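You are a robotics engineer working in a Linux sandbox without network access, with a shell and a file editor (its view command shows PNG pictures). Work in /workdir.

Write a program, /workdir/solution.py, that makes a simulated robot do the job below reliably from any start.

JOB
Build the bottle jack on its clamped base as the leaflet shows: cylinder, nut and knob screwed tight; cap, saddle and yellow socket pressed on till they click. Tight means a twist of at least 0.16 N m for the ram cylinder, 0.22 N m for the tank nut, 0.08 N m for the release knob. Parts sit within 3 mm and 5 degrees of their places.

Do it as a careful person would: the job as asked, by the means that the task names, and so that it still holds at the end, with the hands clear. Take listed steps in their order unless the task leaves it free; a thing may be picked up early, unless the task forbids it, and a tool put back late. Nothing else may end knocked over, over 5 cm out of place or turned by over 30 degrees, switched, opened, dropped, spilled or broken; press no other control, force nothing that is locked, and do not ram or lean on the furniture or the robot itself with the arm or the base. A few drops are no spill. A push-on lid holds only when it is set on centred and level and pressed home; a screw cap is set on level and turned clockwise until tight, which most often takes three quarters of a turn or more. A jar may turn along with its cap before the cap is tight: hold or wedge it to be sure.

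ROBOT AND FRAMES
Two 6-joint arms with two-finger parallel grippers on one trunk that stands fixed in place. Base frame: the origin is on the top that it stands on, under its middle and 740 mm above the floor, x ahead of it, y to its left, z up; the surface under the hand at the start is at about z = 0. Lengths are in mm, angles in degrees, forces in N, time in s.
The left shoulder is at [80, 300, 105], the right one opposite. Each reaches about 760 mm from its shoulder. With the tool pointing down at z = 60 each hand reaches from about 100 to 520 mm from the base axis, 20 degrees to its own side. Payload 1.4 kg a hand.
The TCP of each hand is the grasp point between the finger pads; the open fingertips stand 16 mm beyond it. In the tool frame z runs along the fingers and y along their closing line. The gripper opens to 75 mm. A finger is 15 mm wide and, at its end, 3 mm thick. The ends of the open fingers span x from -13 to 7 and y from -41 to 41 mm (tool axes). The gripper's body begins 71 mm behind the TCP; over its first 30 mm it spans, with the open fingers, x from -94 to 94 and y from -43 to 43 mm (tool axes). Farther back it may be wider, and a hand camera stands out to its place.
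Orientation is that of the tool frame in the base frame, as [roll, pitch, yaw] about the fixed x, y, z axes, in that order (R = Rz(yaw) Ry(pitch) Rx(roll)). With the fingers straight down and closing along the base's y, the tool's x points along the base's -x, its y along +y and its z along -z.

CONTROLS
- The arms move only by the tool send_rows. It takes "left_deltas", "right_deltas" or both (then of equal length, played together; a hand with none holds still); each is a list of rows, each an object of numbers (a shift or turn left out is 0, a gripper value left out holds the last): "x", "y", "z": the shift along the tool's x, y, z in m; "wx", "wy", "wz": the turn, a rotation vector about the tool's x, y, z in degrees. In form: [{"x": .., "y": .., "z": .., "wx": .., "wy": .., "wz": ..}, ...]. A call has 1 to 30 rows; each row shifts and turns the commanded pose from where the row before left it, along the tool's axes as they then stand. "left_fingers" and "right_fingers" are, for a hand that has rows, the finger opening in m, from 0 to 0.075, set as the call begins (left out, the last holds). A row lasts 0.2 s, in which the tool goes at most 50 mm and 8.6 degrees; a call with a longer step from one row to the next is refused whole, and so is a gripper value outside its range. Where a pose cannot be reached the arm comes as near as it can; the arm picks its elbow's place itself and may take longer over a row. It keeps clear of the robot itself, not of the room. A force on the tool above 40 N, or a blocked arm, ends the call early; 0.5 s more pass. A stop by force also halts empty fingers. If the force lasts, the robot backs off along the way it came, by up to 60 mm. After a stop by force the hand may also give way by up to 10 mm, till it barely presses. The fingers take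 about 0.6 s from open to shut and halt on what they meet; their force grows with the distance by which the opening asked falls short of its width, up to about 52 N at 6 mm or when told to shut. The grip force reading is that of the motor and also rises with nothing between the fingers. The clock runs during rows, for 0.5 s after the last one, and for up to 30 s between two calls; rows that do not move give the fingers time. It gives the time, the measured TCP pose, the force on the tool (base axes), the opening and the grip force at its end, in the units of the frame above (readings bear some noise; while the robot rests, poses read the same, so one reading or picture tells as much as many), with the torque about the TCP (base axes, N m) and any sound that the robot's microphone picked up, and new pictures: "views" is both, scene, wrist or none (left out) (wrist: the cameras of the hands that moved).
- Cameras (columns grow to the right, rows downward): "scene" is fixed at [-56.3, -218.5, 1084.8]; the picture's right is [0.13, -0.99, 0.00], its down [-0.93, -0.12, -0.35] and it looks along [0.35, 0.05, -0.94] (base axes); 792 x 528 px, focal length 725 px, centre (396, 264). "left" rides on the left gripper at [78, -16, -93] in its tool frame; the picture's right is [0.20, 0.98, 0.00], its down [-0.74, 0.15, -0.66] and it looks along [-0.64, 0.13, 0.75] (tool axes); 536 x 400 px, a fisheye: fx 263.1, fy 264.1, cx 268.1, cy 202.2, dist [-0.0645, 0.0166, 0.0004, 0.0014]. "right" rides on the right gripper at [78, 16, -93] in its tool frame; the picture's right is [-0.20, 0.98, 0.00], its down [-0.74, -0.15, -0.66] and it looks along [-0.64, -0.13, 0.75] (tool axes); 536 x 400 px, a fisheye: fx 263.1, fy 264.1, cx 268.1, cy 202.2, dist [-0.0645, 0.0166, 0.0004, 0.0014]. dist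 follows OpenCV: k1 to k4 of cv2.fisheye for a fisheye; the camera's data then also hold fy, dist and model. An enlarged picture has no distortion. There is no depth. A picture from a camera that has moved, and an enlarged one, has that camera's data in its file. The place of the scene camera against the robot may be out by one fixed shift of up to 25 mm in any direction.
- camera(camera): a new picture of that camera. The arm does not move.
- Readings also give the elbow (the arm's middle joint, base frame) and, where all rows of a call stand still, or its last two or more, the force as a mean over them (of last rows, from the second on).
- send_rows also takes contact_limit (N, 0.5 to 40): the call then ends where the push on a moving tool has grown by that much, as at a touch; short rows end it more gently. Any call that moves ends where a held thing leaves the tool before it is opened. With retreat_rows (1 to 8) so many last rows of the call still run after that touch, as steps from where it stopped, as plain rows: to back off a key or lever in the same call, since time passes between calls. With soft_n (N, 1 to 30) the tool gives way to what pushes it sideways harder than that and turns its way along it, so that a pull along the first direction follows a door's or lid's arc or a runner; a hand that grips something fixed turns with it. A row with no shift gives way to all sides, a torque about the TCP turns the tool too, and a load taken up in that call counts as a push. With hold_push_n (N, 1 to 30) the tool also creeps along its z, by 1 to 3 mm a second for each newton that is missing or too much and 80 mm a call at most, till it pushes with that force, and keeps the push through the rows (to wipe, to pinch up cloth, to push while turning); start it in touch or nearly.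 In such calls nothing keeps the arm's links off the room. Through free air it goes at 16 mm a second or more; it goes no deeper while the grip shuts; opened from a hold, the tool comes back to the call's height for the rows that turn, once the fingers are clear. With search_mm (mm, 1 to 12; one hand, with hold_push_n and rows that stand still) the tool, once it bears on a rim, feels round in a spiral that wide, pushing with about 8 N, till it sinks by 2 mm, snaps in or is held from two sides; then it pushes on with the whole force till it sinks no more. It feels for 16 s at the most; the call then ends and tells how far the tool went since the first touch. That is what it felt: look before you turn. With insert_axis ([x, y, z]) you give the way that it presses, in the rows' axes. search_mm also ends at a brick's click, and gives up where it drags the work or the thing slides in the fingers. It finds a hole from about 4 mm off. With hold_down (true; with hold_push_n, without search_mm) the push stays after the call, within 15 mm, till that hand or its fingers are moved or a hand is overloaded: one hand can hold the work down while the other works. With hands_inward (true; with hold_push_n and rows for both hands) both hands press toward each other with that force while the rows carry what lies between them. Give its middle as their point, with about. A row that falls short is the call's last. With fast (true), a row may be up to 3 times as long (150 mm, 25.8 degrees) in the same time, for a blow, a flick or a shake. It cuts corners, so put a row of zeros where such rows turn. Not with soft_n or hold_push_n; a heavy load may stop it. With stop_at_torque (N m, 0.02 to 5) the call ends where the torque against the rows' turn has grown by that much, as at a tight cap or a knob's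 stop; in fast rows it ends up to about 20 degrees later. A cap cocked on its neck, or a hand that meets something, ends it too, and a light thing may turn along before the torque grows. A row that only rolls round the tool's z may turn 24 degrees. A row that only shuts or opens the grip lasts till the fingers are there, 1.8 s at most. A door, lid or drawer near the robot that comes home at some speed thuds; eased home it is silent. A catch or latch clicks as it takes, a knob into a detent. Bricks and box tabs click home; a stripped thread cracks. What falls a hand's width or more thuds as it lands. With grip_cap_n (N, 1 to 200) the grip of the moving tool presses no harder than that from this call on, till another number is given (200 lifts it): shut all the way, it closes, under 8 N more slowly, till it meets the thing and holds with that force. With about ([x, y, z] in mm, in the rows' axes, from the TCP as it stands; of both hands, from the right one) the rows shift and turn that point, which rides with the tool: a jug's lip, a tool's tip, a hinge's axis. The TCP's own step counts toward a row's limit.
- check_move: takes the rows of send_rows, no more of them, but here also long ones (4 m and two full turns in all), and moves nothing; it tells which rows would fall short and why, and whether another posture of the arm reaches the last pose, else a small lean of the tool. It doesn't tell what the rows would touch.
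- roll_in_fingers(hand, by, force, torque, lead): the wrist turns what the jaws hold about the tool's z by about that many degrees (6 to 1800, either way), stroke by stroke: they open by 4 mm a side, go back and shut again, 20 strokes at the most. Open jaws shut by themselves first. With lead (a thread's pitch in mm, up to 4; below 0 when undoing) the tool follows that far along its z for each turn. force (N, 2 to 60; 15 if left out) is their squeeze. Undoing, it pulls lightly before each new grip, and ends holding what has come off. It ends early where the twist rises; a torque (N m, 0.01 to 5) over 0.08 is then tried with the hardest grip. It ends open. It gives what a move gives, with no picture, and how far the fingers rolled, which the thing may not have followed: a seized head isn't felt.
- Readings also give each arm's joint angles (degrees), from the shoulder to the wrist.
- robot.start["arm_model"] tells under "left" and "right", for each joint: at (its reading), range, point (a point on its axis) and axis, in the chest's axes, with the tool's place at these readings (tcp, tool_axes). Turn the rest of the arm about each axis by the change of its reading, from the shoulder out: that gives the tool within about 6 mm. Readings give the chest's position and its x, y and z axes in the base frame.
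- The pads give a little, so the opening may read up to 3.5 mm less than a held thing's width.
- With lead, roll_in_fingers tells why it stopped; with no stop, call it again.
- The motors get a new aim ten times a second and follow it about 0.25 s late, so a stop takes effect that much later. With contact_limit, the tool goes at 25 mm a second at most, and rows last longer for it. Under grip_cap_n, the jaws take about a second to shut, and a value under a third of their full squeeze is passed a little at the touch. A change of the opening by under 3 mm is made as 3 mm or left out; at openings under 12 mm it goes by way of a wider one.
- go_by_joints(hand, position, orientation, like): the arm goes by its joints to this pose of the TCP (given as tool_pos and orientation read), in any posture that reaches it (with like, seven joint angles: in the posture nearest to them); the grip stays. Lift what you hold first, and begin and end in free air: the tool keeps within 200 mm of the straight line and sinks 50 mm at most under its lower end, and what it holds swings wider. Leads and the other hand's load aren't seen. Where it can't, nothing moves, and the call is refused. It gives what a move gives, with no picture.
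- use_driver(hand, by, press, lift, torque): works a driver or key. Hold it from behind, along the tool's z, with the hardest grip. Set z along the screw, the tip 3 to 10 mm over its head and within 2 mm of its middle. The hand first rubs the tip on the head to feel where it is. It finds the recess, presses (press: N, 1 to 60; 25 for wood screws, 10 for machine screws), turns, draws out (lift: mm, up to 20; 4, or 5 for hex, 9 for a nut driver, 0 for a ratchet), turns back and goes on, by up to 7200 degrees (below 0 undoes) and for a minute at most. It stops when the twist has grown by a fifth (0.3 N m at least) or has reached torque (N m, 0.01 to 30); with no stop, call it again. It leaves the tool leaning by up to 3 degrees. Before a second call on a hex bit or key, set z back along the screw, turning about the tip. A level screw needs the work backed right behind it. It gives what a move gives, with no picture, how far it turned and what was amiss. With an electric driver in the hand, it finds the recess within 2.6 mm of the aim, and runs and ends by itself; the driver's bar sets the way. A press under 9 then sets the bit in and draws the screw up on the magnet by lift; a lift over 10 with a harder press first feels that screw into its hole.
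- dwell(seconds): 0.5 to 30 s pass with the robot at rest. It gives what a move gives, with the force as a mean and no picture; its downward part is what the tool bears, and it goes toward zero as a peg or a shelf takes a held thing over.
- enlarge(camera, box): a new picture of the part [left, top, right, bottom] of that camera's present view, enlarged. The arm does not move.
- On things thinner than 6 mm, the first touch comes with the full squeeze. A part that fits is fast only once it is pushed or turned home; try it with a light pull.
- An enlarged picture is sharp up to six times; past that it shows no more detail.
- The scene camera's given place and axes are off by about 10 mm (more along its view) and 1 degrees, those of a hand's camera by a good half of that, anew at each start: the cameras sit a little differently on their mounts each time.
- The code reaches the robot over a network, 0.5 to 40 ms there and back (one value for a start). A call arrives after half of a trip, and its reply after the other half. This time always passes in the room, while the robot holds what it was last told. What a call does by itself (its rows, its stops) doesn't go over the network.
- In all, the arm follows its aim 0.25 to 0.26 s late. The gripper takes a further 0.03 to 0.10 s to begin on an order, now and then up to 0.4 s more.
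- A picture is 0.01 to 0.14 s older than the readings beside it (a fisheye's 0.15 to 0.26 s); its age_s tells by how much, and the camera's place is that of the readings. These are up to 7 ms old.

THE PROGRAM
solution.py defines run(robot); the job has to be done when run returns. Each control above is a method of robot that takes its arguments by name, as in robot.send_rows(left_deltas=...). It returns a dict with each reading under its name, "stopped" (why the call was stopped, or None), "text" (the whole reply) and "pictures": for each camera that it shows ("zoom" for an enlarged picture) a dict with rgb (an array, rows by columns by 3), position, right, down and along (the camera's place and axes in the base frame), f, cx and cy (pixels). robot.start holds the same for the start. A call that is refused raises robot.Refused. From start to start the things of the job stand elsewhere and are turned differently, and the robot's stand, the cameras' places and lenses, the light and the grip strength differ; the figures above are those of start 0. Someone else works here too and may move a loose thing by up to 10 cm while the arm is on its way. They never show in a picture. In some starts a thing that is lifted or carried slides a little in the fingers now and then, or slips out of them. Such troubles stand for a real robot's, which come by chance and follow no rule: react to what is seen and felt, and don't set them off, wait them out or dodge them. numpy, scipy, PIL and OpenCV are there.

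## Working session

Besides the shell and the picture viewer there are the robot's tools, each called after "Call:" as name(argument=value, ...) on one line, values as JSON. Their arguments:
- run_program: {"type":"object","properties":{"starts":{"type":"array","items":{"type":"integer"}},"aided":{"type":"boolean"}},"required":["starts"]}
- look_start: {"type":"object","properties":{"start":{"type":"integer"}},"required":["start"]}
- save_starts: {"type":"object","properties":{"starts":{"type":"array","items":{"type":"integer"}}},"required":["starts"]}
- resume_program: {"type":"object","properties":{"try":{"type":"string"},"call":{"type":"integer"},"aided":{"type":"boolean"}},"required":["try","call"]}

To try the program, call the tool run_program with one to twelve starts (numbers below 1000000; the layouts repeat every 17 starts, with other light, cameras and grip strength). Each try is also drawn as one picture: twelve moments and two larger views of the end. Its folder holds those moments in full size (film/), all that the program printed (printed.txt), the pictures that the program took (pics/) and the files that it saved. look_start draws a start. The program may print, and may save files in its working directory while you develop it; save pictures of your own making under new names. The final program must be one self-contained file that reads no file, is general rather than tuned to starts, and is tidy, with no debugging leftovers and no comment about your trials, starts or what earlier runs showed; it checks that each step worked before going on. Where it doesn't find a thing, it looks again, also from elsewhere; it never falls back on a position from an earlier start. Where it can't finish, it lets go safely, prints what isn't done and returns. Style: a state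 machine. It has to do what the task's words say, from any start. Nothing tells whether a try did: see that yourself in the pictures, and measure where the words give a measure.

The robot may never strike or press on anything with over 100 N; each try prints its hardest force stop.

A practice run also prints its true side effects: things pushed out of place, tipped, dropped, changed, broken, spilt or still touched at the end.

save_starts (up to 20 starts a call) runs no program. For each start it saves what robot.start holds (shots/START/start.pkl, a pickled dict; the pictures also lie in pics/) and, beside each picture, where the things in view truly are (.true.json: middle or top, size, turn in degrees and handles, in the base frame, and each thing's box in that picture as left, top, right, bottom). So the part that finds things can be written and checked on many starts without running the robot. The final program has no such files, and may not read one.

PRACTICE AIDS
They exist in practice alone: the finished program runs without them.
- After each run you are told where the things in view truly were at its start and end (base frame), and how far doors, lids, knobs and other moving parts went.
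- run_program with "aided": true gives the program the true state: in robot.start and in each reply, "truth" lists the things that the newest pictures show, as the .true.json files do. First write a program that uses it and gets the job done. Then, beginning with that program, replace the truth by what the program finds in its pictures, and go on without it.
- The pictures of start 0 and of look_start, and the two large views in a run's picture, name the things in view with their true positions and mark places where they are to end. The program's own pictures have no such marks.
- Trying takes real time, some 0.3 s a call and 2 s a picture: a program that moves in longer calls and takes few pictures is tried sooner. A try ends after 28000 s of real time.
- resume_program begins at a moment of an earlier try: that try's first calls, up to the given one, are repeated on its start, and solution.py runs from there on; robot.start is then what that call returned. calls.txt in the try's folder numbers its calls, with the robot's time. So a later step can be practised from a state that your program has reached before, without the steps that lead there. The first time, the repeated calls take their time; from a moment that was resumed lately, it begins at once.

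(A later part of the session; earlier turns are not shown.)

```bash
cd /workdir; sed -n 600,1080p solution.py
```

```text
JOINT_AXES = np.array([EZ, EY, EY, EY, EX, EZ])
TOOL_AT_ZERO = pose((221, 0, 188.75), np.diag([-1.0, 1.0, -1.0]))
WRIST_IN_TOOL = np.array([-44.0, 0.0, -166.25])
JOINT_LOW = np.array([-148.0, -88.0, -58.0, -178.0, -88.0, -118.0])
JOINT_HIGH = np.array([148.0, 118.0, 85.0, -2.0, 88.0, 118.0])
JOINT_STIFFNESS = np.radians([80.0, 80.0, 80.0, 10.0, 10.0, 10.0])
GRAVITY = 9.81
FRICTION = 4.5     # N that the joints' friction may add to the vertical force


def chain(hand, q):
    """Joint points, joint axes and the tool pose at these joint angles."""
    T, points, axes = pose(ARM_FOOT[hand]), [], []
    for point, axis, angle in zip(JOINT_POINTS, JOINT_AXES, q):
        points.append(apply(T, point))
        axes.append(T[:3, :3] @ axis)
        R = rot(axis * angle)
        T = T @ pose(point - R @ point, R)
    return np.array(points), np.array(axes), T @ TOOL_AT_ZERO


def forward(hand, q):
    """The tool pose at these joint angles; q may be a stack."""
    q, T = np.radians(q), pose(ARM_FOOT[hand])
    for k, (point, axis) in enumerate(zip(JOINT_POINTS, JOINT_AXES)):
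        angle, K = q[..., k, None, None], np.zeros((4, 4))
        K[:3, :3], K[:3, 3] = skew(axis), -skew(axis) @ point
        T = T @ (np.eye(4) + np.sin(angle) * K + (1 - np.cos(angle)) * (K @ K))
    return T @ TOOL_AT_ZERO


def joints_for(hand, T):
    """Joint angles for one tool pose or a stack of them; NaN where the arm is too short."""
    R = T[..., :3, :3]
    w = T[..., :3, 3] + R @ WRIST_IN_TOOL - ARM_FOOT[hand]
    yaw = np.arctan2(w[..., 1], w[..., 0])
    c, s = np.cos(yaw)[..., None], np.sin(yaw)[..., None]
    M = R * [-1, 1, -1]
    ahead, aside = c * M[..., 0, :] + s * M[..., 1, :], c * M[..., 1, :] - s * M[..., 0, :]
    pitch = np.arctan2(ahead[..., 2], M[..., 2, 2])
    r = np.hypot(w[..., 0], w[..., 1]) + 74 * np.sin(pitch) - 20
    z = w[..., 2] + 74 * np.cos(pitch) - 105
    upper, fore, span = 264.0, math.hypot(245, 60), np.hypot(r, z)
    with np.errstate(invalid="ignore"):
        bend = np.arccos((span ** 2 - upper ** 2 - fore ** 2) / (2 * upper * fore))
    shoulder = np.arctan2(r, z) - np.arctan2(fore * np.sin(bend), upper + fore * np.cos(bend))
    elbow = bend - math.atan2(245, 60)
    return np.degrees(np.stack([yaw, shoulder, elbow, pitch - shoulder - elbow,
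                                -np.arcsin(np.clip(aside[..., 2], -1, 1)),
                                np.arctan2(aside[..., 0], aside[..., 1])], -1))


def joint_margin(q):
    """Degrees left to the nearest joint limit or to the stretched elbow; below zero if out of reach."""
    return np.nan_to_num(np.minimum(q - JOINT_LOW, JOINT_HIGH - q).min(-1), nan=-90.0)


def within_limits(q, margin):
    return np.clip(q, JOINT_LOW + margin, JOINT_HIGH - margin)


def joint_leads(hand, q, force):
    """Degrees by which the aim must lead each soft joint for the tool to exert a force."""
    points, axes, tool = chain(hand, q)
    return np.cross(axes, tool[:3, 3] - points) @ force / 1000 / JOINT_STIFFNESS


def reading_pose(reply, hand):
    R = Rotation.from_euler("xyz", reply[hand + "_orientation"], degrees=True).as_matrix()
    return pose(reply[hand + "_tool_pos"], R)


def rows_along(poses):
    """Rows for send_rows that lead from the first of these poses through the others."""
    rows = []
    for A, B in zip(poses, poses[1:]):
        step = inv(A) @ B
        values = np.r_[step[:3, 3] / 1000, rotvec(step)]
        rows.append({k: round(float(v), 6) for k, v in zip(("x", "y", "z", "wx", "wy", "wz"), values)})
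    return rows


# ---------------------------------------------------------------------------
# The things of the job. A part's origin is the middle of its foot, z is its
# axis. The jack's origin is on the table under the ram, x toward the pump.
# ---------------------------------------------------------------------------

Z_TO_X = np.array([[0, 0, 1.0], [1, 0, 0], [0, 1, 0]])
Z_TO_Y = rot(EX * -90)


def jack_casting():
    """The red solids of the jack's base."""
    return [
        prism(rounded(-41.6, 113.6, -57.6, 49.6, 13.5), 2.3, 16.6, smooth=True),
        Hull(prism(rounded(-40, 112, -56, 48, 12), 10, 18).corners),
        Round(18.2, 26.6, 24.25, bore=16.43),
        Round(18.2, 33.75, 9.8, bore=4.12, at=(50, -40)),
        Round(18.2, 23.9, 10, at=(50, 34)),
    ]


def jack_fittings():
    """Its steel and black ones: stud, pump, link and clamps."""
    arc = 5.73 * np.array([(math.cos(a), math.sin(a)) for a in np.linspace(0, math.pi, 7)])
    solids = [
        Round(23.9, 30.65, 5.71, at=(50, 34)),
        Round(30.65, 32, 5.71, 4.34, at=(50, 34)),
        Round(18.2, 59.7, 10.94, bore=6.06, at=(92, -2)),
        prism(np.vstack([arc + (0, 78.35), (0, 23.8) - arc]), -2.8, 2.8, smooth=True, frame=pose((92, 28, 0), Z_TO_X)),
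    ]
    for x, heel in ((-52, -67), (124, 139)):
        solids += [prism(hexagon(12.93, (x, -34), 30), 25.25, 30.4), box(x - 19.3, x + 19.3, -43.3, -24.6, 18.2, 25),
                   Hull(box(heel - 4, heel + 4, -43, -25, 0, 18).corners)]
    return solids


@functools.lru_cache(maxsize=32)
def hand_shape(opening):
    """The fingers and the gripper's body in the tool frame."""
    solids = [Hull(box(-94, 5, -43, 43, -83, -60).corners), Hull(box(-73, -15, -29, 29, -200, -83).corners)]
    knee = [(6, 0.57, -11.75), (-30.4, 0.59, -11.75), (6, 7.7, -11.75), (-30.4, 7.7, -11.75)]
    tip = [(5.7, 0, 16), (-5.8, 0, 16), (5.7, 2.9, 16), (-5.8, 2.9, 16)]
    root = [(6.2, 0, -40), (-64, 0, -40), (6.2, 19.26, -40), (-64, 19.26, -40)]
    heel = [(x, y, z) for x in (6, -93) for y in (0, 24) for z in (-50, -65)]
    for side in (1, -1):
        for corners, lines in ((knee + tip, [(1, 5), (2, 6), (3, 7), (4, 5), (4, 6), (6, 7)]),
                               (knee + root, [(2, 6)]), (root + heel, [])):
            solids.append(Hull((np.array(corners) + (0, opening / 2, 0)) * (1, side, 1), lines))
    return Shape(*solids)


def mouth(r, z, at):
    """The rim of a hole in a top face."""
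    return Round(z - 0.01, z, r, at=at)


SHAPES = {
    "jack": Shape(*jack_casting(), *jack_fittings()),
    "knob": Shape(Round(0.5, 11.5, 3.97), Round(11.5, 14.55, 7.05), Round(14.55, 22.25, 4.5),
                  Round(22.25, 32, 11.85), Round(32, 33, 11.85, 11.05), plain=3),
    "cap": Shape(Round(0, 7.8, 9, bore=6), Round(7.8, 13.46, 9), Round(13.46, 15, 9, 7.5)),
    "seal": Shape(Round(0.2, 3.25, 29, bore=24.9)),
    "cylinder": Shape(Round(0, 7.6, 16, bore=12.47), Round(7.6, 102.2, 16, bore=12.47),
                      Round(102.2, 111.2, 16, bore=12.47), Round(111.2, 112, 16, 15.5, bore=12.47)),
    "ram": Shape(Round(0, 1.2, 10.9, 12), Round(1.2, 7, 12), Round(7, 132.8, 12), Round(132.8, 134, 12, 10.9),
                 Round(134, 140.8, 6.95), Round(140.8, 142, 6.95, 5.75), glossy=True, ring="blue"),
    "tank": Shape(Round(0.15, 99.85, 28, bore=24.92)),
    "nut": Shape(Round(0.3, 9.6, 28, bore=16.4), prism(hexagon(43.5), 9.6, 22.7, bore=12.87)),
    "saddle": Shape(Round(0, 7.85, 15, bore=7.3), Round(7.85, 15, 15)),
    "plunger": Shape(Round(0, 1.5, 4.5, 5.95), Round(1.5, 6.5, 5.95), Round(6.5, 58.5, 5.95),
                     Round(58.5, 60, 5.95, 4.5), glossy=True, ring="dark"),
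    "socket": Shape(Round(-32, 32, 9.55, bore=7.5, frame=pose((0, 0, 22.3), Z_TO_Y)), box(-9.1, -6.4, -14, 31.9, 0, 9.9),
                    box(6.4, 9.1, -14, 31.9, 0, 9.9), box(-9.1, 9.1, -14, 31.9, 9.9, 13.1)),
    "rack": Shape(box(-32, 32, -93, 93, 0, 26), mouth(7, 26, (0, -65)), mouth(13, 26, (0, -7)), mouth(16.8, 26, (0, 59))),
    "rest": Shape(box(-40, 40, -36, 36, 0, 4), box(-40, 40, -16, -8, 4, 12), box(-40, 40, 8, 16, 4, 12)),
    "stand": Shape(box(-45, 45, -32, 32, 0, 6), box(-45, -5, -32, 32, 6, 22), box(14, 38, -32, 32, 6, 12),
                   mouth(4.4, 22, (-25, 0))),
    "leaflet": Shape(Hull([(-210, -94, 6), (210, -94, 6), (210, 56, 264), (-210, 56, 264), (-210, 100, 0), (210, 100, 0),
                           (-210, -94, 0), (210, -94, 0)], [(0, 1), (1, 2), (2, 3), (3, 0)])),
}
COLOURS = {"jack": "red", "leaflet": "any", "rack": "tan", "rest": "pale", "stand": "tan", "ram": "steel",
           "plunger": "steel", "seal": "white", "tank": "red", "socket": "yellow", "nut": "black",
           "cylinder": "steel", "saddle": "black", "cap": "black", "knob": "tan"}
TILTS = {"knob": (68, 180), "cap": (90, 180), "cylinder": (90,), "ram": (90,), "tank": (90,), "nut": (115, 180),
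         "saddle": (90, 180), "plunger": (90,), "socket": (90, -90)}
# Tilts at which a part can be put down, and those at which it then comes to rest.
SETTLES = {"knob": {100: 68}, "cap": {20: 0, 105: 90}, "saddle": {25: 0, 102: 90}, "nut": {32: 0, 95: 115},
           "socket": {14: 0, -14: 0}}
BLIND_BORES = {"cap": 6.0, "saddle": 7.3}
EITHER_WAY = ("seal", "tank")
HOLDERS = {"ram": ("rack", (0, -7, 6)), "plunger": ("rack", (0, -65, 6)), "seal": ("rest", (0, 0, 12))}


def laid(name, tilt, turn):
    """A thing's pose on the table, with its middle over the origin."""
    shape, R = SHAPES[name], rot(EZ * turn) @ rot(EY * tilt) @ rot(EZ * 30 * (name == "nut"))
    low = (shape.rows[shape.rows[:, 6] == 0, :3] @ R[2]).min() if tilt else 0.0
    return pose(-R @ shape.middle * (1, 1, 0) - low * EZ, R)


@functools.lru_cache(maxsize=None)
def rest_poses(name):
    """The ways in which a thing can stand or lie on the table; the upright ones first."""
    alike = {"jack": 360, "stand": 360, "socket": 360, "rack": 360, "rest": 180, "nut": 60}.get(name, 1)
    return [laid(name, tilt, turn) for tilt in (0, *TILTS.get(name, ()))
            for turn in range(0, 360 if tilt % 180 else alike, 12)]


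# ---------------------------------------------------------------------------
# Self-calibration: where the hands and cameras truly are, given the readings
# ---------------------------------------------------------------------------

LINK_MASSES = ((1, 1.47, 0.5), (2, 0.98, 0.5), (3, 0.47, 0.7), (4, 0.40, 0.8))
HAND_MASS = 0.7
FIRST_JOINT_PLAY = 0.11
JOINT_SCATTER = np.array([0.06, 0.035, 0.035, 0.05, 0.05, 0.05])


def gravity_torques(points, axes, tool, load):
    weights = [(k, mass, points[k] + (points[k + 1] - points[k]) * share) for k, mass, share in LINK_MASSES]
    weights += [(5, HAND_MASS, apply(tool, (-40, 0, -85))), (5, load, tool[:3, 3])]
    torques = np.zeros(6)
    for k, mass, place in weights:
        arm = place - points[:k + 1]
        torques[:k + 1] += 9.81e-3 * mass * (arm[:, 0] * axes[:k + 1, 1] - arm[:, 1] * axes[:k + 1, 0])
    return torques


def turn_columns(points, axes, at):
    """The twist at a point for one degree about each of these axes."""
    return np.vstack([np.radians(np.cross(axes, at - points)).T, axes.T])


def twist_columns(R, origin, at):
    """The twist at a point for a unit twist along the axes R through an origin."""
    return np.hstack([np.vstack([R, np.zeros((3, 3))]), turn_columns(origin, R.T, at)])


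def both(R):
    return np.kron(np.eye(2), R[:3, :3])


class Stance:
    """What is known of an arm at one moment, as read."""

    def __init__(self, hand, q, play=0.0, load=0.0):
        self.hand, self.q, self.play = hand, q, play
        self.torques = gravity_torques(*chain(hand, q), load)


class Rig:
    """Least-squares estimate of the jack's place and of the errors of arms and cameras.

    Each arm has joint offsets, a foot twist, joint flex and a camera twist, six numbers each.
    """

    FIRST = {"scene": 3, "left": 9, "right": 33}

    def __init__(self, mounts):
        self.mounts = mounts
        arm_mean = np.r_[0, 0.4, 0.4, 0, 0, 0, 0, 0, -1.5, 0, -1.0, 0, 0, 0.036, 0.03, 0.25, 0.8, 2.0, np.zeros(6)]
        arm_sigma = np.r_[1.5, 0.7, 0.8, 2.5, 1.2, 3.5, 1, 1.2, 1.5, 0.3, 0.5, 0.1,
                          0.01, 0.008, 0.025, 0.08, 0.15, 0.6, 5, 5, 5, 0.5, 0.5, 0.5]
        self.mean = np.r_[350, 0, -90, np.zeros(6), arm_mean, arm_mean]
        self.sigma = np.r_[1000, 1000, 200, 18, 18, 18, 1, 1, 1, arm_sigma, arm_sigma]
        self.x, self.cov, self.sightings = self.mean.copy(), np.diag(self.sigma ** 2), []

    def errors(self, hand):
        return self.x[self.FIRST[hand]:][:24].reshape(4, 6)

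    def jack(self):
        return pose((self.x[0], self.x[1], 0), rot(EZ * self.x[2]))

    def foot(self, hand):
        return twisted(pose(ARM_FOOT[hand]), self.errors(hand)[1]) @ pose(-ARM_FOOT[hand])

    def mount(self, hand):
        return twisted(self.mounts[hand], self.errors(hand)[3])

    def scene(self):
        return twisted(self.mounts["scene"], self.x[3:9])

    def true_joints(self, stance):
        offsets, _, flex, _ = self.errors(stance.hand)
        return stance.q + offsets + flex * stance.torques + np.r_[stance.play, np.zeros(5)]

    def tool(self, stance):
        return self.foot(stance.hand) @ forward(stance.hand, self.true_joints(stance))

    def camera(self, stance):
        return self.scene() if stance is None else self.tool(stance) @ self.mount(stance.hand)

    def joints(self, hand, T):
        """Joint readings that bring the tool to about these true poses."""
        return joints_for(hand, inv(self.foot(hand)) @ T) - self.errors(hand)[0]

    def reading_for(self, hand, T, play, load):
        """The pose that the arm reads when its tool truly is at T."""
        wanted = joints_for(hand, inv(self.foot(hand)) @ T)
        q = wanted - self.errors(hand)[0]
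        return forward(hand, q + wanted - self.true_joints(Stance(hand, q, play, load)))

    def camera_columns(self, stance, at):
        """How the estimate moves a point that rides with a camera, and that point's scatter."""
        J = np.zeros((6, len(self.x)))
        if stance is None:
            J[:, 3:9] = twist_columns(np.eye(3), self.scene()[:3, 3], at)
            return J, spreads(0.1, 0.1, 0.1, 0.02, 0.02, 0.02)
        points, axes, tool = chain(stance.hand, self.true_joints(stance))
        foot = self.foot(stance.hand)
        joints = turn_columns(apply(foot, points), axes @ foot[:3, :3].T, at)
        tool = foot @ tool
        J[:, self.FIRST[stance.hand]:][:, :24] = np.hstack([
            joints, twist_columns(np.eye(3), ARM_FOOT[stance.hand], at), joints * stance.torques,
            twist_columns(tool[:3, :3], (tool @ self.mount(stance.hand))[:3, 3], at)])
        return J, (joints * JOINT_SCATTER ** 2) @ joints.T + spreads(0.12, 0.12, 0.12, 0.03, 0.03, 0.03)

    def expect_jack(self, stance):
        """The jack in a camera's frame, its dependence on the estimate, and its scatter."""
        jack, to_camera = self.jack(), inv(self.camera(stance))
        J, scatter = self.camera_columns(stance, jack[:3, 3])
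        J[[0, 1, 5], [0, 1, 2]] = -1
        return to_camera @ jack, -both(to_camera) @ J, both(to_camera) @ scatter @ both(to_camera).T

    def expect_fingers(self, stance):
        """The tool in its own camera's frame, likewise."""
        mount, J = self.mount(stance.hand), np.zeros((6, len(self.x)))
        J[:, self.FIRST[stance.hand] + 18:][:, :6] = -both(inv(mount)) @ twist_columns(np.eye(3), mount[:3, 3], np.zeros(3))
        return inv(mount), J, spreads(0.1, 0.1, 0.3, 0.3, 0.3, 0.1)

    def expect_thing(self, stance, T):
        """A thing at T in a camera's frame, and the doubt that the camera's own place adds."""
        to_camera = inv(self.camera(stance))
        J, scatter = self.camera_columns(stance, T[:3, 3])
        return to_camera @ T, both(to_camera) @ (J @ self.cov @ J.T + scatter) @ both(to_camera).T

    def prior(self, expect, stance):
        T, J, scatter = expect(stance)
        return T, 2 * (J @ self.cov @ J.T + scatter)

    def learn(self, expect, stance, fit):
        self.sightings.append({"expect": expect, "stance": stance, "fit": (fit.T, fit.info, fit.pull), "x": None})
        self.solve()

    def forget(self, hand):
        """Drop all that one hand's camera has told."""
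        self.sightings = [s for s in self.sightings if s["stance"] is None or s["stance"].hand != hand]
        self.solve()

    def solve(self):
        for _ in range(5):
            H, g = np.diag(self.sigma ** -2.0), self.mean / self.sigma ** 2
            for s in self.sightings:
                if s["x"] is None or np.abs(s["x"] - self.x).max() > 0.4:
                    (T, J, scatter), (seen, info, pull) = s["expect"](s["stance"]), s["fit"]
                    soften = np.linalg.inv(np.eye(6) + info @ scatter)
                    s.update(x=self.x, H=J.T @ soften @ info @ J,
                             g=J.T @ soften @ (info @ (twist_between(T, seen) + J @ self.x) + pull))
                H, g = H + s["H"], g + s["g"]
            before, self.cov = self.x, np.linalg.inv(H)
            self.x = self.cov @ g
            if np.abs(before - self.x).max() < 0.4:
                break


# ---------------------------------------------------------------------------
# Room to move
# ---------------------------------------------------------------------------

class Setback(Exception):
    """A step did not work out; the state machine looks again and goes on."""


def hand_spheres(opening):
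    """Spheres (x, y, z, r in the tool frame) that fill the fingers, the body and the camera."""
    finger = np.array([
        (4, 1.5, 14.3, 1.8), (-4, 1.5, 14.3, 1.8), (3.5, 2, 8, 2.4), (-3, 2, 8, 2.4), (-9.5, 2, 8, 2.4),
        (3, 2.8, 0, 3.1), (-6, 2.8, 0, 3.1), (-15.5, 2.8, 0, 3.1), (2, 3.8, -10, 4.1), (-11, 3.8, -10, 4.1),
        (-23.5, 3.8, -10, 4.1), (0, 6, -22, 6.3), (-17, 6, -22, 6.3), (-34, 6, -22, 6.3),
        (-2, 9, -36, 9.3), (-24, 9, -36, 9.3), (-47, 9, -36, 9.3),
        (-5, 12, -53, 14), (-30, 12, -53, 14), (-56, 12, -53, 14), (-81, 12, -56, 14)])
    finger = finger + (0, opening / 2, 0, 0)
    body = [(x, y, -73, 14) for x in (-8, -32, -56, -80) for y in (-31, -10, 10, 31)]
    rest = [(-44, 0, -105, 31), (-82, 0, -93, 20), (-44, 0, -140, 31), (-44, 0, -172, 36),
            (85, 16, -104, 21), (85, -16, -104, 21), (45, 0, -110, 16), (10, 0, -114, 14)]
    return np.vstack([finger, finger * (1, -1, 1, 1), body, rest])


def part_spheres(name, T):
    """Points spread over a part's surface, as spheres."""
    rows = SHAPES[name].rows
    rims, axes = rows[rows[:, 6] == 0], rows[rows[:, 6] > 0]
    rims = rims[::len(rims) // 60 + 1]
    depth = np.minimum(axes[:, :3] - SHAPES[name].low, SHAPES[name].high - axes[:, :3]).min(1)
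    axes = axes[depth > axes[:, 6] - 0.1][::4]
    return np.c_[apply(T, np.vstack([rims, axes])[:, :3]), np.r_[rims[:, 6], axes[:, 6]]]


def link_spheres(hand, q):
    """Spheres that fill an arm's links, from its foot to its wrist; q may be a stack."""
    q = np.radians(np.atleast_2d(q))
    out = np.stack([np.cos(q[:, 0]), np.sin(q[:, 0]), 0 * q[:, 0]], 1)

    def offset(angle, ahead, up):
        c, s = np.cos(angle)[:, None], np.sin(angle)[:, None]
        return out * (ahead * c + up * s) + EZ * (up * c - ahead * s)

    shoulder = ARM_FOOT[hand] + offset(0 * q[:, 0], 20, 105)
    elbow = shoulder + offset(q[:, 1], 0, 264)
    knuckle, wrist = (elbow + offset(q[:, 1] + q[:, 2], ahead, 60) for ahead in (40, 245))
    pitch = q[:, 1:4].sum(1)
    spheres = [(ARM_FOOT[hand] + 35 * EZ + 0 * out, 42), (shoulder - 12 * out - 12 * EZ, 50)]
    spheres += [(shoulder + (elbow - shoulder) * t, 34) for t in (0.15, 0.32, 0.5, 0.68, 0.85)] + [(elbow, 62)]
    spheres += [(knuckle + (wrist - knuckle) * t, 38) for t in (0, 0.25, 0.5, 0.75, 1)]
    spheres += [(wrist + offset(pitch, 45, -35), 36), (wrist + offset(pitch, 70, -74), 38)]
    return np.stack([np.c_[centre, np.full(len(q), r)] for centre, r in spheres], 1)


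MAST = np.array([(0, 0, 20, 52)] + [(-0.4 * z, 0, 70 + z, 30) for z in range(0, 500, 35)]
                + [(-190, 0, z, 35) for z in range(560, 760, 50)] + [(-130, y, 740, 70) for y in (-45, 45)])
TRUNK = np.vstack([MAST] + [(x, y + along, 10, 42) for x, y, _ in ARM_FOOT.values() for along in range(-100, 101, 25)])
PARKED = {"left": np.array([55.0, -25, -10, -8, 0, 0]), "right": np.array([-55.0, -25, -10, -8, 0, 0])}
WAYS_OUT = unit([(0, 0, -1), (-0.8, 0, -1), (1, 0, -0.25)])


def sphere_gaps(centres, radii, others):
    flat = centres.reshape(-1, 3)
    return (cdist(flat, others[:, :3]) - others[:, 3]).min(1).reshape(centres.shape[:-1]) - radii


def glide(A, B, step, turn=6.0):
    """Poses on the straight way from A to B, at most `step` mm and `turn` degrees apart."""
    way = twist_between(A, B)
    n = max(1, math.ceil(norm(way[:3]) / step), math.ceil(norm(way[3:]) / turn))
    return [twisted(A, way * (k + 1) / n) for k in range(n)]


def explore(q0, q1, is_clear, chance):
    """Grow random paths from both ends till two of them can be joined; None if they never can."""
    trees = [[q0]], [[q1]]
    for k in range(500):
        near, far = trees[k % 2], trees[1 - k % 2]
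        path = min((near[i] for i in chance.integers(len(near), size=2)), key=len)
        via = path[-1] + chance.normal((0, -0.4, -0.5, 0, 0, 0), (1, 0.8, 0.8, 1, 1.2, 1.6)) * 30 ** chance.uniform(0.2, 1)
        if joint_margin(via) > 2 and is_clear(path[-1], via):
            near.append(path + [via])
            for other in (far[-1], min(far, key=lambda other: norm(other[-1] - via))):
                if is_clear(via, other[-1]):
                    return (near[-1] + other[::-1])[::-1 if k % 2 else 1]
    return None


class Arm:
    """One arm: its readings, its true pose, and its moves."""

    def __init__(self, cell, hand):
        self.cell, self.hand = cell, hand
        self.play, self.load, self.berth = 0.0, 0.0, 20.0
        self.held, self.grip, self.width = None, None, 0.0
        self.aim, self.q = self.reading(), joints_for(hand, self.reading())

    def value(self, key):
        return self.cell.reply[f"{self.hand}_{key}"]

    def reading(self):
        return reading_pose(self.cell.reply, self.hand)

    def note_reply(self):
        q = joints_for(self.hand, self.reading())
        self.play = float(np.clip(self.play - (q[0] - self.q[0]), -FIRST_JOINT_PLAY, FIRST_JOINT_PLAY))
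        self.q = q

    def stance(self):
        return Stance(self.hand, self.q, self.play, self.load)

    def tool(self):
        return self.cell.rig.tool(self.stance())

    def joints(self, T):
        return self.cell.rig.joints(self.hand, T)

    def margin(self, T):
        return joint_margin(self.joints(T))

    def other(self):
        return self.cell.arms[HANDS[1 - HANDS.index(self.hand)]]

    def spheres(self):
        spheres = hand_spheres(self.value("gripper_width"))
        return spheres if self.held is None else np.vstack([spheres, part_spheres(self.held, self.grip)])

    def gaps(self, T, spheres, ignore=(), parked=False):
        """The least gaps of the arm and these tool spheres, a column for each tool pose.

        The rows are for the robot itself, the table, each known thing and, last, the height of what is not found yet.
        The other arm counts as it stands, or as it will stand once it is parked.
        """
        links, other = link_spheres(self.hand, np.nan_to_num(self.joints(T))), self.other()
        hand = spheres[:, :3] @ T[:, :3, :3].transpose(0, 2, 1) + T[:, None, :3, 3]
        centres, radii = np.concatenate([hand, links[:, 4:, :3]], 1), np.r_[spheres[:, 3], links[0, 4:, 3]]
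```

```bash
cd /workdir; sed -n 1080,1530p solution.py
```

```text
        centres, radii = np.concatenate([hand, links[:, 4:, :3]], 1), np.r_[spheres[:, 3], links[0, 4:, 3]]
        own = np.linalg.norm(hand[:, :, None] - links[:, None, :7, :3], axis=3) - links[:, None, :7, 3]
        others = np.vstack([TRUNK, link_spheres(other.hand, PARKED[other.hand])[0] if parked else other.body()])
        rows = [np.minimum((own.min(2) - spheres[:, 3]).min(1), sphere_gaps(centres, radii - 3, others).min(1)) - self.berth]
        radii = radii + np.clip((radii - 6) * 0.35, 0, 8)
        rows.append(((centres[..., 2] - radii) * np.where(radii > 5, 1, 4)).min(1))
        rows += [(shape.distance(apply(inv(place), centres), radii + 30) - radii - spare).min(1)
                 for name, (shape, place, spare) in self.cell.obstacles().items() if name not in ignore]
        rows.append((hand[..., 2] - spheres[:, 3]).min(1) + 10 - self.cell.unknown_height())
        return np.array(rows)

    def clearance(self, T, spheres, parked=False):
        return self.gaps(T, spheres, parked=parked).min(0)

    def is_allowed(self, T, opening):
        """Whether the robot, which keeps clear of itself, lets the hand go to a true pose with this opening."""
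        if self.gaps(T[None], hand_spheres(opening), parked=True)[0, 0] > 8:
            return True
        self.other().park()
        if abs(self.value("gripper_width") - opening) > 3:
            self.jaws(opening)
        inward = unit(min((foot - T[:3, 3] * (1, 1, 0) for foot in ARM_FOOT.values()), key=norm))
        goal = joints_for(self.hand, self.reading_for(shifted(T, inward * self.berth / 4)))
        if joint_margin(goal) < 0:
            return False
        high = np.r_[goal[0], PARKED[self.hand][1:]]
        way = forward(self.hand, np.vstack([np.linspace(self.q, high, 9)[1:], np.linspace(high, goal, 13)[1:]]))
        text = self.cell.ask("check_move", **{self.hand + "_deltas": rows_along([self.aim, *way])})["text"]
        return f"{len(way)} (row" not in text and "no clear posture reaches" not in text

    def room(self):
        return self.clearance(self.tool()[None], self.spheres())[0]

    def body(self):
        spheres = self.spheres()
        spheres = spheres[spheres[:, 3] > 3]
        return np.vstack([link_spheres(self.hand, self.q)[0], np.c_[apply(self.tool(), spheres[:, :3]), spheres[:, 3] + 8]])

    # -- moves ---------------------------------------------------------------

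    def send(self, aims=(), rest=2, fingers=None, back_out=True, **options):
        """Lead the arm's aim through these poses; where the robot is in its own way, go back a little the way it came."""
        if fingers is not None:
            options[self.hand + "_fingers"] = float(np.clip(fingers, 0, 75)) / 1000
        aims = [self.aim, *aims]
        margins = joint_margin(joints_for(self.hand, np.array(aims)))
        if margins.min() < min(-2, margins[0] - 0.5):
            raise Setback("a pose is out of reach")
        aims[1:] = [T for A, B in zip(aims, aims[1:]) for T in glide(A, B, 48, 8.4)]
        rows, self.aim = rows_along(aims) + [{}] * rest, aims[-1]
        for k in range(0, len(rows), 30):
            reply = self.cell.call("send_rows", **{self.hand + "_deltas": rows[k:k + 30]}, **options)
            stopped = reply["stopped"] or "".join(re.findall(r"out of reach.*", reply["text"]))
            if stopped:
                self.aim = self.reading()
                if "would meet" in stopped and back_out:
                    self.berth = min(self.berth + 10, 50)
                    reached = np.argmin([norm(twist_between(self.aim, T)) for T in aims])
                    self.send(aims[max(reached - 1, 0)::-1][:6], back_out=False)
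                raise Setback(stopped)

    def reading_for(self, T):
        return self.cell.rig.reading_for(self.hand, T, self.play, self.load)

    def aim_for(self, T, press=0.0):
        """The aim that keeps the tool at a true pose while it bears its load and presses down with this force."""
        q = joints_for(self.hand, self.reading_for(T))
        if not np.isfinite(q).all():
            raise Setback("a pose is out of reach")
        return forward(self.hand, q + joint_leads(self.hand, q, (GRAVITY * self.load - press) * EZ))

    def lead(self):
        """How far the aim lies beyond where the soft joints have got to."""
        return twist_between(self.reading(), self.aim)

    def forget_lag(self, share):
        """Draw the aim on record toward what the readings imply, since the robot shifts its own aim when it grips."""
        press = self.push() - np.clip(self.push(), -FRICTION, FRICTION)
        self.aim = twisted(self.aim, share * twist_between(self.aim, self.aim_for(self.tool(), press)))

    def line(self, goal, step=20.0, lead=1.0, **options):
        """Go straight to a true tool pose, by at most `step` mm a row, keeping this share of the lag."""
        lag = twist_between(self.aim_for(self.tool()), self.aim)
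        self.send(glide(self.aim, twisted(self.aim_for(goal), lag * lead), step), **options)

    def press(self, T, force, **options):
        """Press down with a force on what holds the tool at this true pose."""
        self.send(glide(self.aim, self.aim_for(T, force), 6), **options)

    def relax(self):
        """Stop pressing on whatever the tool touches."""
        self.press(self.tool(), 0)

    def nudge(self, goal, point):
        """Move so that a point riding with the tool gets to where the goal puts it; small turns are let be."""
        tool = self.tool()
        turn = twist_between(tool, goal)[3:]
        R = rot(turn * (norm(turn) > 0.7)) @ tool[:3, :3]
        self.line(pose(apply(goal, point) - R @ point, R), 6)

    def settle(self, goal, tolerance=0.9, tries=6):
        """Work the joints' friction out of the tool's place, unless the tool comes down on something."""
        for _ in range(tries):
            if norm((goal - self.tool())[:3, 3] * (1, 1, 0.7)) < tolerance:
                break
            self.nudge(goal, np.zeros(3))
            if self.push() > FRICTION + 2:
                self.relax()
                break

    def push(self):
        """The force with which the tool presses down."""
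        force = self.cell.reply.get(self.hand + "_mean force") or self.value("ft_force")
        return force[2] + GRAVITY * self.load

    def twist(self, readings=1):
        """The torque with which the tool turns clockwise, seen from above."""
        values = [self.value("wrist_torque")[2]]
        values += [self.cell.call("dwell", seconds=0.5)[self.hand + "_wrist_torque"][2] for _ in range(readings - 1)]
        return float(np.mean(values))

    def jaws(self, opening, squeeze=200):
        """Move the fingers and give their opening. A part that rights itself in the grip may stop the call."""
        try:
            self.send(rest=3, fingers=opening, grip_cap_n=squeeze)
        except Setback:
            self.send(rest=3, fingers=opening, grip_cap_n=squeeze)
        return self.value("gripper_width")

    def grips(self, name):
        """Whether the fingers stand as far apart as this part is wide at its grip."""
        return -5 < self.value("gripper_width") - self.width < 2 + 5 * (name == "nut")

    def way_is_clear(self, q0, q1, spheres, ends, wanted):
        """Whether the joint-space line keeps the wanted gaps, which may taper to those at the route's ends."""
        n = int(np.abs((q1 - q0) * (1, 1, 1, 0.6, 0.5, 0.3)).max() / 2) + 2
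        rig = self.cell.rig
        qs = np.linspace(*(rig.true_joints(Stance(self.hand, q, self.play, self.load)) for q in (q0, q1)), n)
        T = rig.foot(self.hand) @ forward(self.hand, qs)
        needed = np.min([gaps[:, None] - 1.5 + wanted / 230 * np.linalg.norm(T[:, :3, 3] - at, axis=1) for at, gaps in ends], 0)
        return bool((self.gaps(T, spheres) > np.minimum(needed, wanted)).all())

    def carried(self, q):
        """Where the middle of the held part is at these joint angles; q may be a stack."""
        return (forward(self.hand, q) @ self.grip @ np.r_[SHAPES[self.held].middle, 1])[..., :3]

    def low_ways(self, q0, q1):
        """Choices of waypoints that carry the held part about level, over or round what may stand between."""
        q = np.linspace(q0, q1, 6)
        at = self.carried(q)
        bow = np.outer(np.sin(np.linspace(0, math.pi, 6)), unit(np.cross(at[-1] - at[0], EZ)))
        for rise, detour in itertools.product((15, 35, 60, 90, 130), (0, -70, 70, -140, 140)):
            T = forward(self.hand, q)
            T[:, :3, 3] += np.linspace(at[0], at[-1], 6) + rise * EZ + detour * bow - at
            vias = joints_for(self.hand, T)
            if np.isfinite(vias).all() and np.abs(np.diff(vias, axis=0)).max() < 70:
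                yield list(within_limits(vias, 1 + 16 * self.load))

    def swing_of(self, path):
        """How high and far a path swings the held part."""
        at = self.carried(np.vstack([np.linspace(a, b, 8) for a, b in zip(path, path[1:])]))
        return at[:, 2].max() + np.linalg.norm(np.diff(at, axis=0), axis=1).sum() / 6

    def route(self, goal):
        """Joint waypoints from here to a true tool pose, or None. A held part is carried as low as it can be."""
        q0, q1, spheres = self.q, joints_for(self.hand, self.reading_for(goal)), self.spheres()
        if joint_margin(q1) < -0.5:
            return None
        T = np.array([self.tool(), goal])
        ends = [(at, np.minimum(gaps, max(gaps[:-1].min(), 5))) for at, gaps in zip(T[:, :3, 3], self.gaps(T, spheres).T)]

        def folded(q, by):
            back = np.clip(q[1] + 10, -0.4 * by, 0.6 * by)
            return within_limits(q - (0, back, by - back, 0, 0, 0), 1 + 16 * self.load)

        lifts = (0, 10, 22, 36, 52) if self.held is None else (0, 4, 9, 15, 23, 36, 52)
        lifts = sorted(itertools.product(lifts, lifts), key=norm)
        options = [[folded(q0, a)] * (a > 0) + [folded(q1, b)] * (b > 0) for a, b in lifts]
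        high = [np.r_[q[0], -12, -22, -8, 0, q[5] / 2] for q in (q0, q1)]
        options += [[folded(q0, a)] + high + [folded(q1, b)] for a in (0, 15, 35) for b in (0, 15, 35)]
        if self.held is not None:
            options = sorted([*options, *self.low_ways(q0, q1)], key=lambda vias: self.swing_of([q0, *vias, q1]))
        known = {}
        for wanted in (28, 12):
            for vias in options:
                path = [q0] + vias + [q1]
                for a, b in zip(path, path[1:]):
                    key = wanted, a.tobytes(), b.tobytes()
                    if key not in known:
                        known[key] = self.way_is_clear(a, b, spheres, ends, wanted)
                    if not known[key]:
                        break
                else:
                    return path
        return explore(q0, q1, lambda a, b: self.way_is_clear(a, b, spheres, ends, 12), self.cell.chance)

    def travel(self, goal):
        """Go to a true tool pose by a way that is clear of everything known."""
        if self.room() < 0:
            self.withdraw()
        path = self.route(goal)
        if path is None:
            raise Setback("no clear way for the arm")
        self.follow(path)

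    def follow(self, path):
        """Move through joint waypoints, easing off at each."""
        stops, weight = [], GRAVITY * self.load * EZ
        for a, b in zip(path, path[1:]):
            fine = np.linspace(a, b, int(np.abs(b - a).max() * 3) + 2)
            poses = forward(self.hand, fine)
            shifts = np.linalg.norm(np.diff(poses[:, :3, 3], axis=0), axis=1)
            turns = np.degrees(np.linalg.norm(np.diff(poses[:, :3, :3], axis=0), axis=(1, 2)) / math.sqrt(2))
            effort = np.r_[0, np.cumsum(np.maximum(shifts / (40 if self.held is None else 24), turns / 7.4))]
            marks = np.linspace(0.4, effort[-1] - 0.3, math.ceil(effort[-1]) + 1) if effort[-1] > 1 else [effort[-1] / 2]
            stops += [*fine[np.searchsorted(effort, marks)], b]
        self.send([forward(self.hand, within_limits(q + joint_leads(self.hand, q, weight), -0.5)) for q in stops])
        self.forget_lag(0.3)

    def withdraw(self):
        """Draw the hand back from whatever it is close to, by the straight way that leaves most room."""
        tool, spheres, options = self.tool(), self.spheres(), []
        inward = unit((ARM_FOOT[self.hand] - tool[:3, 3]) * (1, 1, 0))
        for way in [tool[:3, :3] @ way for way in WAYS_OUT] + [EZ, unit(EZ + inward), unit(EZ - inward)]:
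            poses = np.array([shifted(tool, way * reach) for reach in range(0, 130, 5)])
            margins = self.margin(poses)
            poses = poses[np.minimum.accumulate(margins) >= min(1, margins[0])]
            gaps = self.gaps(poses, spheres)
            brushes = np.minimum(np.minimum.accumulate(gaps, 1), 3).sum(0)
            merits = np.minimum(gaps.min(0), 18) + 8 * brushes - 0.1 * np.arange(len(poses))
            options.append((merits.max() + 4 * max(way[2], -way @ tool[:3, 2]), poses[merits.argmax()]))
        self.line(max(options, key=lambda option: option[0])[1], step=8, lead=0.5)

    def rise(self, height):
        """Lift the tool straight up to a height, leaning it outward where the wrist needs that."""
        poses = [self.reading()]
        while poses[-1][2, 3] < height:
            T = shifted(poses[-1], 12 * EZ)
            axis = np.cross(unit((T[:3, 3] - ARM_FOOT[self.hand]) * (1, 1, 0)), EZ)
            leaned = [twisted(T, np.r_[0, 0, 0, axis * lean]) for lean in range(9)]
            poses.append(next((T for T in leaned if joint_margin(joints_for(self.hand, T)) > 2), leaned[4]))
        self.send(poses[1:], 0)

    def park(self):
        """Fold the arm up on its own side, out of the other's way."""
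        if np.abs(self.q - PARKED[self.hand]).max() > 8:
            self.travel(self.cell.rig.tool(Stance(self.hand, PARKED[self.hand])))


# ---------------------------------------------------------------------------
# The work cell: robot, cameras and what is known of the things
# ---------------------------------------------------------------------------

WALL = Shape(Hull(box(-1500, 1500, 385, 600, 0, 1500).corners, [(0, 1), (2, 6)]))
LEAFLET_ROOM = Shape(prism([(90, 0), (600, 0), (600, 270), (235, 270)], -1500, 1500, frame=pose(R=Z_TO_X)))
PIXELS_PER_MM = 6.0
FREE_VIEW = unit((0, -0.36, 1))
FOOT_PLATES = Shape(*(box(x - 38, x + 38, y - 102, y + 102, 0, 3) for x, y, _ in ARM_FOOT.values()))
JACK_FRAME = np.array([(-75, -45, 0), (-75, -25, 25), (-45, 55, 0), (118, 55, 0), (148, -25, 25), (148, -45, 0),
                       (118, -65, 0), (-45, -65, 0), (92, 28, 90)])
KINDRED = ({"black", "steel", "white", "pale"}, {"tan", "pale"})


def unlike(name):
    """The things whose colour cannot be taken for this one's."""
    colour = COLOURS[name]
    return [other for other, its in dict(COLOURS, robot="black").items()
            if its != colour and "any" not in (its, colour) and not any({its, colour} <= kin for kin in KINDRED)]


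def resting(across, yaw=3.0):
    """How far a thing that rests on the table may be off."""
    return spreads(across, across, 0.3, 0.2, 0.2, yaw)


def pinned_by_ring(picture, guess, cov):
    """A guess at the ram's pose and its doubt, narrowed down by the blue ring at its foot; None if that is not seen."""
    _, _, patches, middles = cv2.connectedComponentsWithStats((picture.colours["blue"] > 0.5).astype(np.uint8))
    spokes, T = np.array([spin(angle)[:3, 0] for angle in range(0, 360, 6)]), guess
    for _ in range(3):
        X = apply(T, 12 * spokes + 4 * EZ)
        facing = np.maximum(-(spokes @ T[:3, :3].T * unit(X)).sum(1), 1e-6)
        middle = np.average(X, 0, facing ** 2)
        scale = picture.f / middle[2]
        area = facing.mean() * math.pi * 24 * 5.7 * scale ** 2 / unit(middle)[2]
        g = scale * np.c_[np.eye(2), -middle[:2] / middle[2]]
        J = np.c_[g, np.radians(np.cross(middle - T[:3, 3], g))]
        offs = middles[1:][np.abs(np.log(patches[1:, 4] / area)) < 0.45] - picture.project(middle)
        off = min(offs, key=norm, default=None)
        if off is None or norm(off) > 45 * scale:
            return None
        gain = cov @ J.T @ np.linalg.inv(J @ cov @ J.T + (0.3 * scale) ** 2 * np.eye(2))
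        T = twisted(guess, gain @ (off + J @ twist_between(guess, T)))
    return [T], cov - gain @ J @ cov


class Cell:
    def __init__(self, robot):
        self.robot, self.reply = robot, robot.start
        self.lenses = robot.start["pictures"]
        self.casts = {camera: colour_cast(lens["rgb"]) for camera, lens in self.lenses.items()}
        mounts = {hand: inv(reading_pose(self.reply, hand)) @ camera_pose(self.lenses[hand]) for hand in HANDS}
        self.rig = Rig(dict(mounts, scene=camera_pose(self.lenses["scene"])))
        self.arms = {hand: Arm(self, hand) for hand in HANDS}
        self.things, self.built, self.clicked = {}, [], False
        self.absent, self.tried, self.scene_share = set(), [], 0.0
        self.chance = np.random.default_rng(0)

    def ask(self, control, **arguments):
        try:
            return getattr(self.robot, control)(**arguments)
        except self.robot.Refused as why:
            raise Setback(f"the robot refused {control} ({why})") from None

    def call(self, control, **arguments):
        """Use a control that gives readings, and take note of them."""
        self.reply = self.ask(control, **arguments)
        for arm in self.arms.values():
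            arm.note_reply()
        for sound in re.findall(r"snap|click|pop", " ".join(re.findall(r"heard:.*", self.reply["text"]))):
            self.clicked = sound != "pop"
        return self.reply

    def missing(self):
        """The things that are still to be looked for."""
        accounted = {*self.things, *self.absent, *(arm.held for arm in self.arms.values())}
        return [name for name in COLOURS if name not in accounted]

    def unknown_height(self):
        """The height up to which things may stand that have not been found."""
        return max((SHAPES[name].high[2] for name in self.missing() if name not in self.obstacles()), default=-FAR)

    def obstacles(self):
        """Shape, pose and extra berth of all that the arms must keep off."""
        known = {name: (SHAPES[name], T, 8 if name == "leaflet" else 0) for name, T in self.things.items()}
        if "jack" in self.things:
            known["wall"] = WALL, self.things["jack"], 0
            known.setdefault("leaflet", (LEAFLET_ROOM, self.things["jack"], 0))
        return known

    # -- pictures ------------------------------------------------------------

    def stance(self, camera):
        return self.arms[camera].stance() if camera in HANDS else None

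    def pixels(self, camera, X):
        """Where points of the camera's frame lie in its plain picture."""
        lens = self.lenses[camera]
        xy = X[:, :2] / np.maximum(X[:, 2:], 1.0)
        if lens.get("model") == "fisheye":
            r = np.linalg.norm(xy, axis=1, keepdims=True) + 1e-9
            angle = np.arctan(r)
            xy = xy / r * angle * np.polyval(np.r_[lens["dist"][::-1], 1], angle ** 2)
        return xy * (lens["f"], lens.get("fy", lens["f"])) + (lens["cx"], lens["cy"])

    def shoot(self, camera, points=None):
        """An enlarged picture that takes in these points of the base frame, or the camera's free view."""
        size = np.array(self.lenses[camera]["rgb"].shape[1::-1])
        sharpest = math.inf
        if points is not None:
            X = apply(inv(self.rig.camera(self.stance(camera))), points)
            uv, sharpest = np.clip(self.pixels(camera, X), 0, size), PIXELS_PER_MM * max(X[:, 2].mean(), 50)
            middle, half = (uv.min(0) + uv.max(0)) / 2, np.maximum(np.ptp(uv, axis=0) / 2, size[1] / 13)
            frame = np.r_[np.maximum(middle - half, 0), np.minimum(middle + half, size)]
        else:
            frame = np.tile(size, 2) * ((0.2, 0.08, 0.8, 0.62) if camera in HANDS else (0, 0, 1, 1))
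        reply = self.ask("enlarge", camera=camera, box=[int(v) for v in frame])
        picture = Picture(reply["pictures"]["zoom"], sharpest, self.casts[camera])
        picture.camera, picture.stance = camera, None
        picture.robot = np.vstack([MAST] + [link_spheres(hand, arm.q)[0, :12] if hand == camera else arm.body()
                                            for hand, arm in self.arms.items()])
        if camera in HANDS:
            arm = self.arms[camera]
            q = joints_for(camera, picture.told @ inv(self.rig.mounts[camera]))
            picture.stance = Stance(camera, q, arm.play, arm.load)
        return picture

    def cover(self, picture, ignore=()):
        """A test for which points of a picture's frame lie behind the robot or known things."""
        to_camera = inv(self.rig.camera(picture.stance))
        covers = [(SHAPES[name], inv(to_camera @ T), -0.3) for name, T in self.things.items() if name not in ignore]
        spheres = picture.robot[:0] if "robot" in ignore else picture.robot
        if "robot" not in ignore:
            covers.append((FOOT_PLATES, inv(to_camera), 0))
        if picture.camera in HANDS and "robot" not in ignore:
            arm, mount = self.arms[picture.camera], self.rig.mount(picture.camera)
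            covers.append((hand_shape(round(arm.value("gripper_width"))), mount, 0.5))
            if arm.held is not None and arm.held not in ignore:
                covers.append((SHAPES[arm.held], inv(arm.grip) @ mount, 0.6))
        centres, radii = apply(to_camera, spheres[:, :3]), spheres[:, 3]
        in_view = picture.contains(picture.project(centres), -2 * picture.f * (radii / np.maximum(centres[:, 2], 1))[:, None])
        centres, radii = centres[in_view], radii[in_view]

        def hidden(X):
            along = np.clip(unit(X) @ centres.T, 0, None)
            hit = (((centres ** 2).sum(1) - along ** 2 < radii ** 2) & (along < np.linalg.norm(X, axis=1)[:, None])).any(1)
            for shape, back, margin in covers:
                Y, eye = apply(back, X), back[:3, 3]
                near = np.linalg.norm(np.cross(unit(Y - eye), shape.middle - eye), axis=1) < shape.radius + 2
                if near.any():
                    hit[near] |= shape.hides(Y[near], eye, margin)
            return hit

        return hidden

    def viewpoints(self, arm, target, distances, slants):
        """Tool poses, clear of everything, from which the hand's camera sees a point beside its fingers."""
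        looks = np.array([rot(EZ * turn) @ rot(EY * (180 - slant)) @ rot(EZ * roll) @ swing(FREE_VIEW, EZ)
                          for slant in slants for turn in range(0, 360, 30) for roll in range(0, 360, 30)])
        T = np.tile(np.eye(4), (len(distances), len(looks), 1, 1))
        T[..., :3, :3] = looks
        T[..., :3, 3] = target - np.array(distances)[:, None, None] * (looks @ FREE_VIEW)
        T = T.reshape(-1, 4, 4) @ inv(self.rig.mount(arm.hand))
        T = T[arm.margin(T) > 4]
        return T[arm.clearance(T, arm.spheres(), parked=True) > 30] if len(T) else T

    def go_to_first(self, arm, poses):
        """Take a hand to the first of these poses that it has a clear way to."""
        if len(poses):
            arm.other().park()
        if len(poses) and arm.room() < 0:
            arm.withdraw()
        for T in poses[:5]:
            path = arm.route(T)
            if path is not None:
                arm.follow(path)
                return True
        return False

    def look_at(self, target, distances, slants, name=None, shun=()):
        """Bring a hand's camera to where it has a point in plain view, away from shunned places; gives the hand."""
        options = []
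        for arm in self.arms.values():
            poses = self.viewpoints(arm, target, distances, slants)
            if not len(poses):
                continue
            eyes = (poses @ self.rig.mount(arm.hand))[:, :3, 3]
            costs = (np.abs(arm.joints(poses) - arm.q).max(1) / 200 + np.linalg.norm(eyes - target, axis=1) / 150
                     + abs(norm(target - ARM_FOOT[arm.hand]) - 350) / 150 - unit(eyes - target)[:, 2])
            spots = target + np.vstack([np.eye(3), -np.eye(3)[:2]]) * (0.6 * SHAPES[name].radius if name else 5)
            X, E = np.repeat(spots, len(eyes), 0), np.tile(eyes, (len(spots), 1))
            for other, T in self.things.items():
                if other != name:
                    costs += SHAPES[other].hides(apply(inv(T), X), apply(inv(T), E), 0).reshape(len(spots), -1).sum(0)
            for place in shun:
                costs += 3 * ramp(unit(eyes - target) @ unit(place - target), 0.6, 1)
            options.append((costs.min(), arm, poses[np.argsort(costs)]))
        for _, arm, poses in sorted(options, key=lambda option: option[0]):
            if self.go_to_first(arm, poses):
                return arm.hand
        return "scene"
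```

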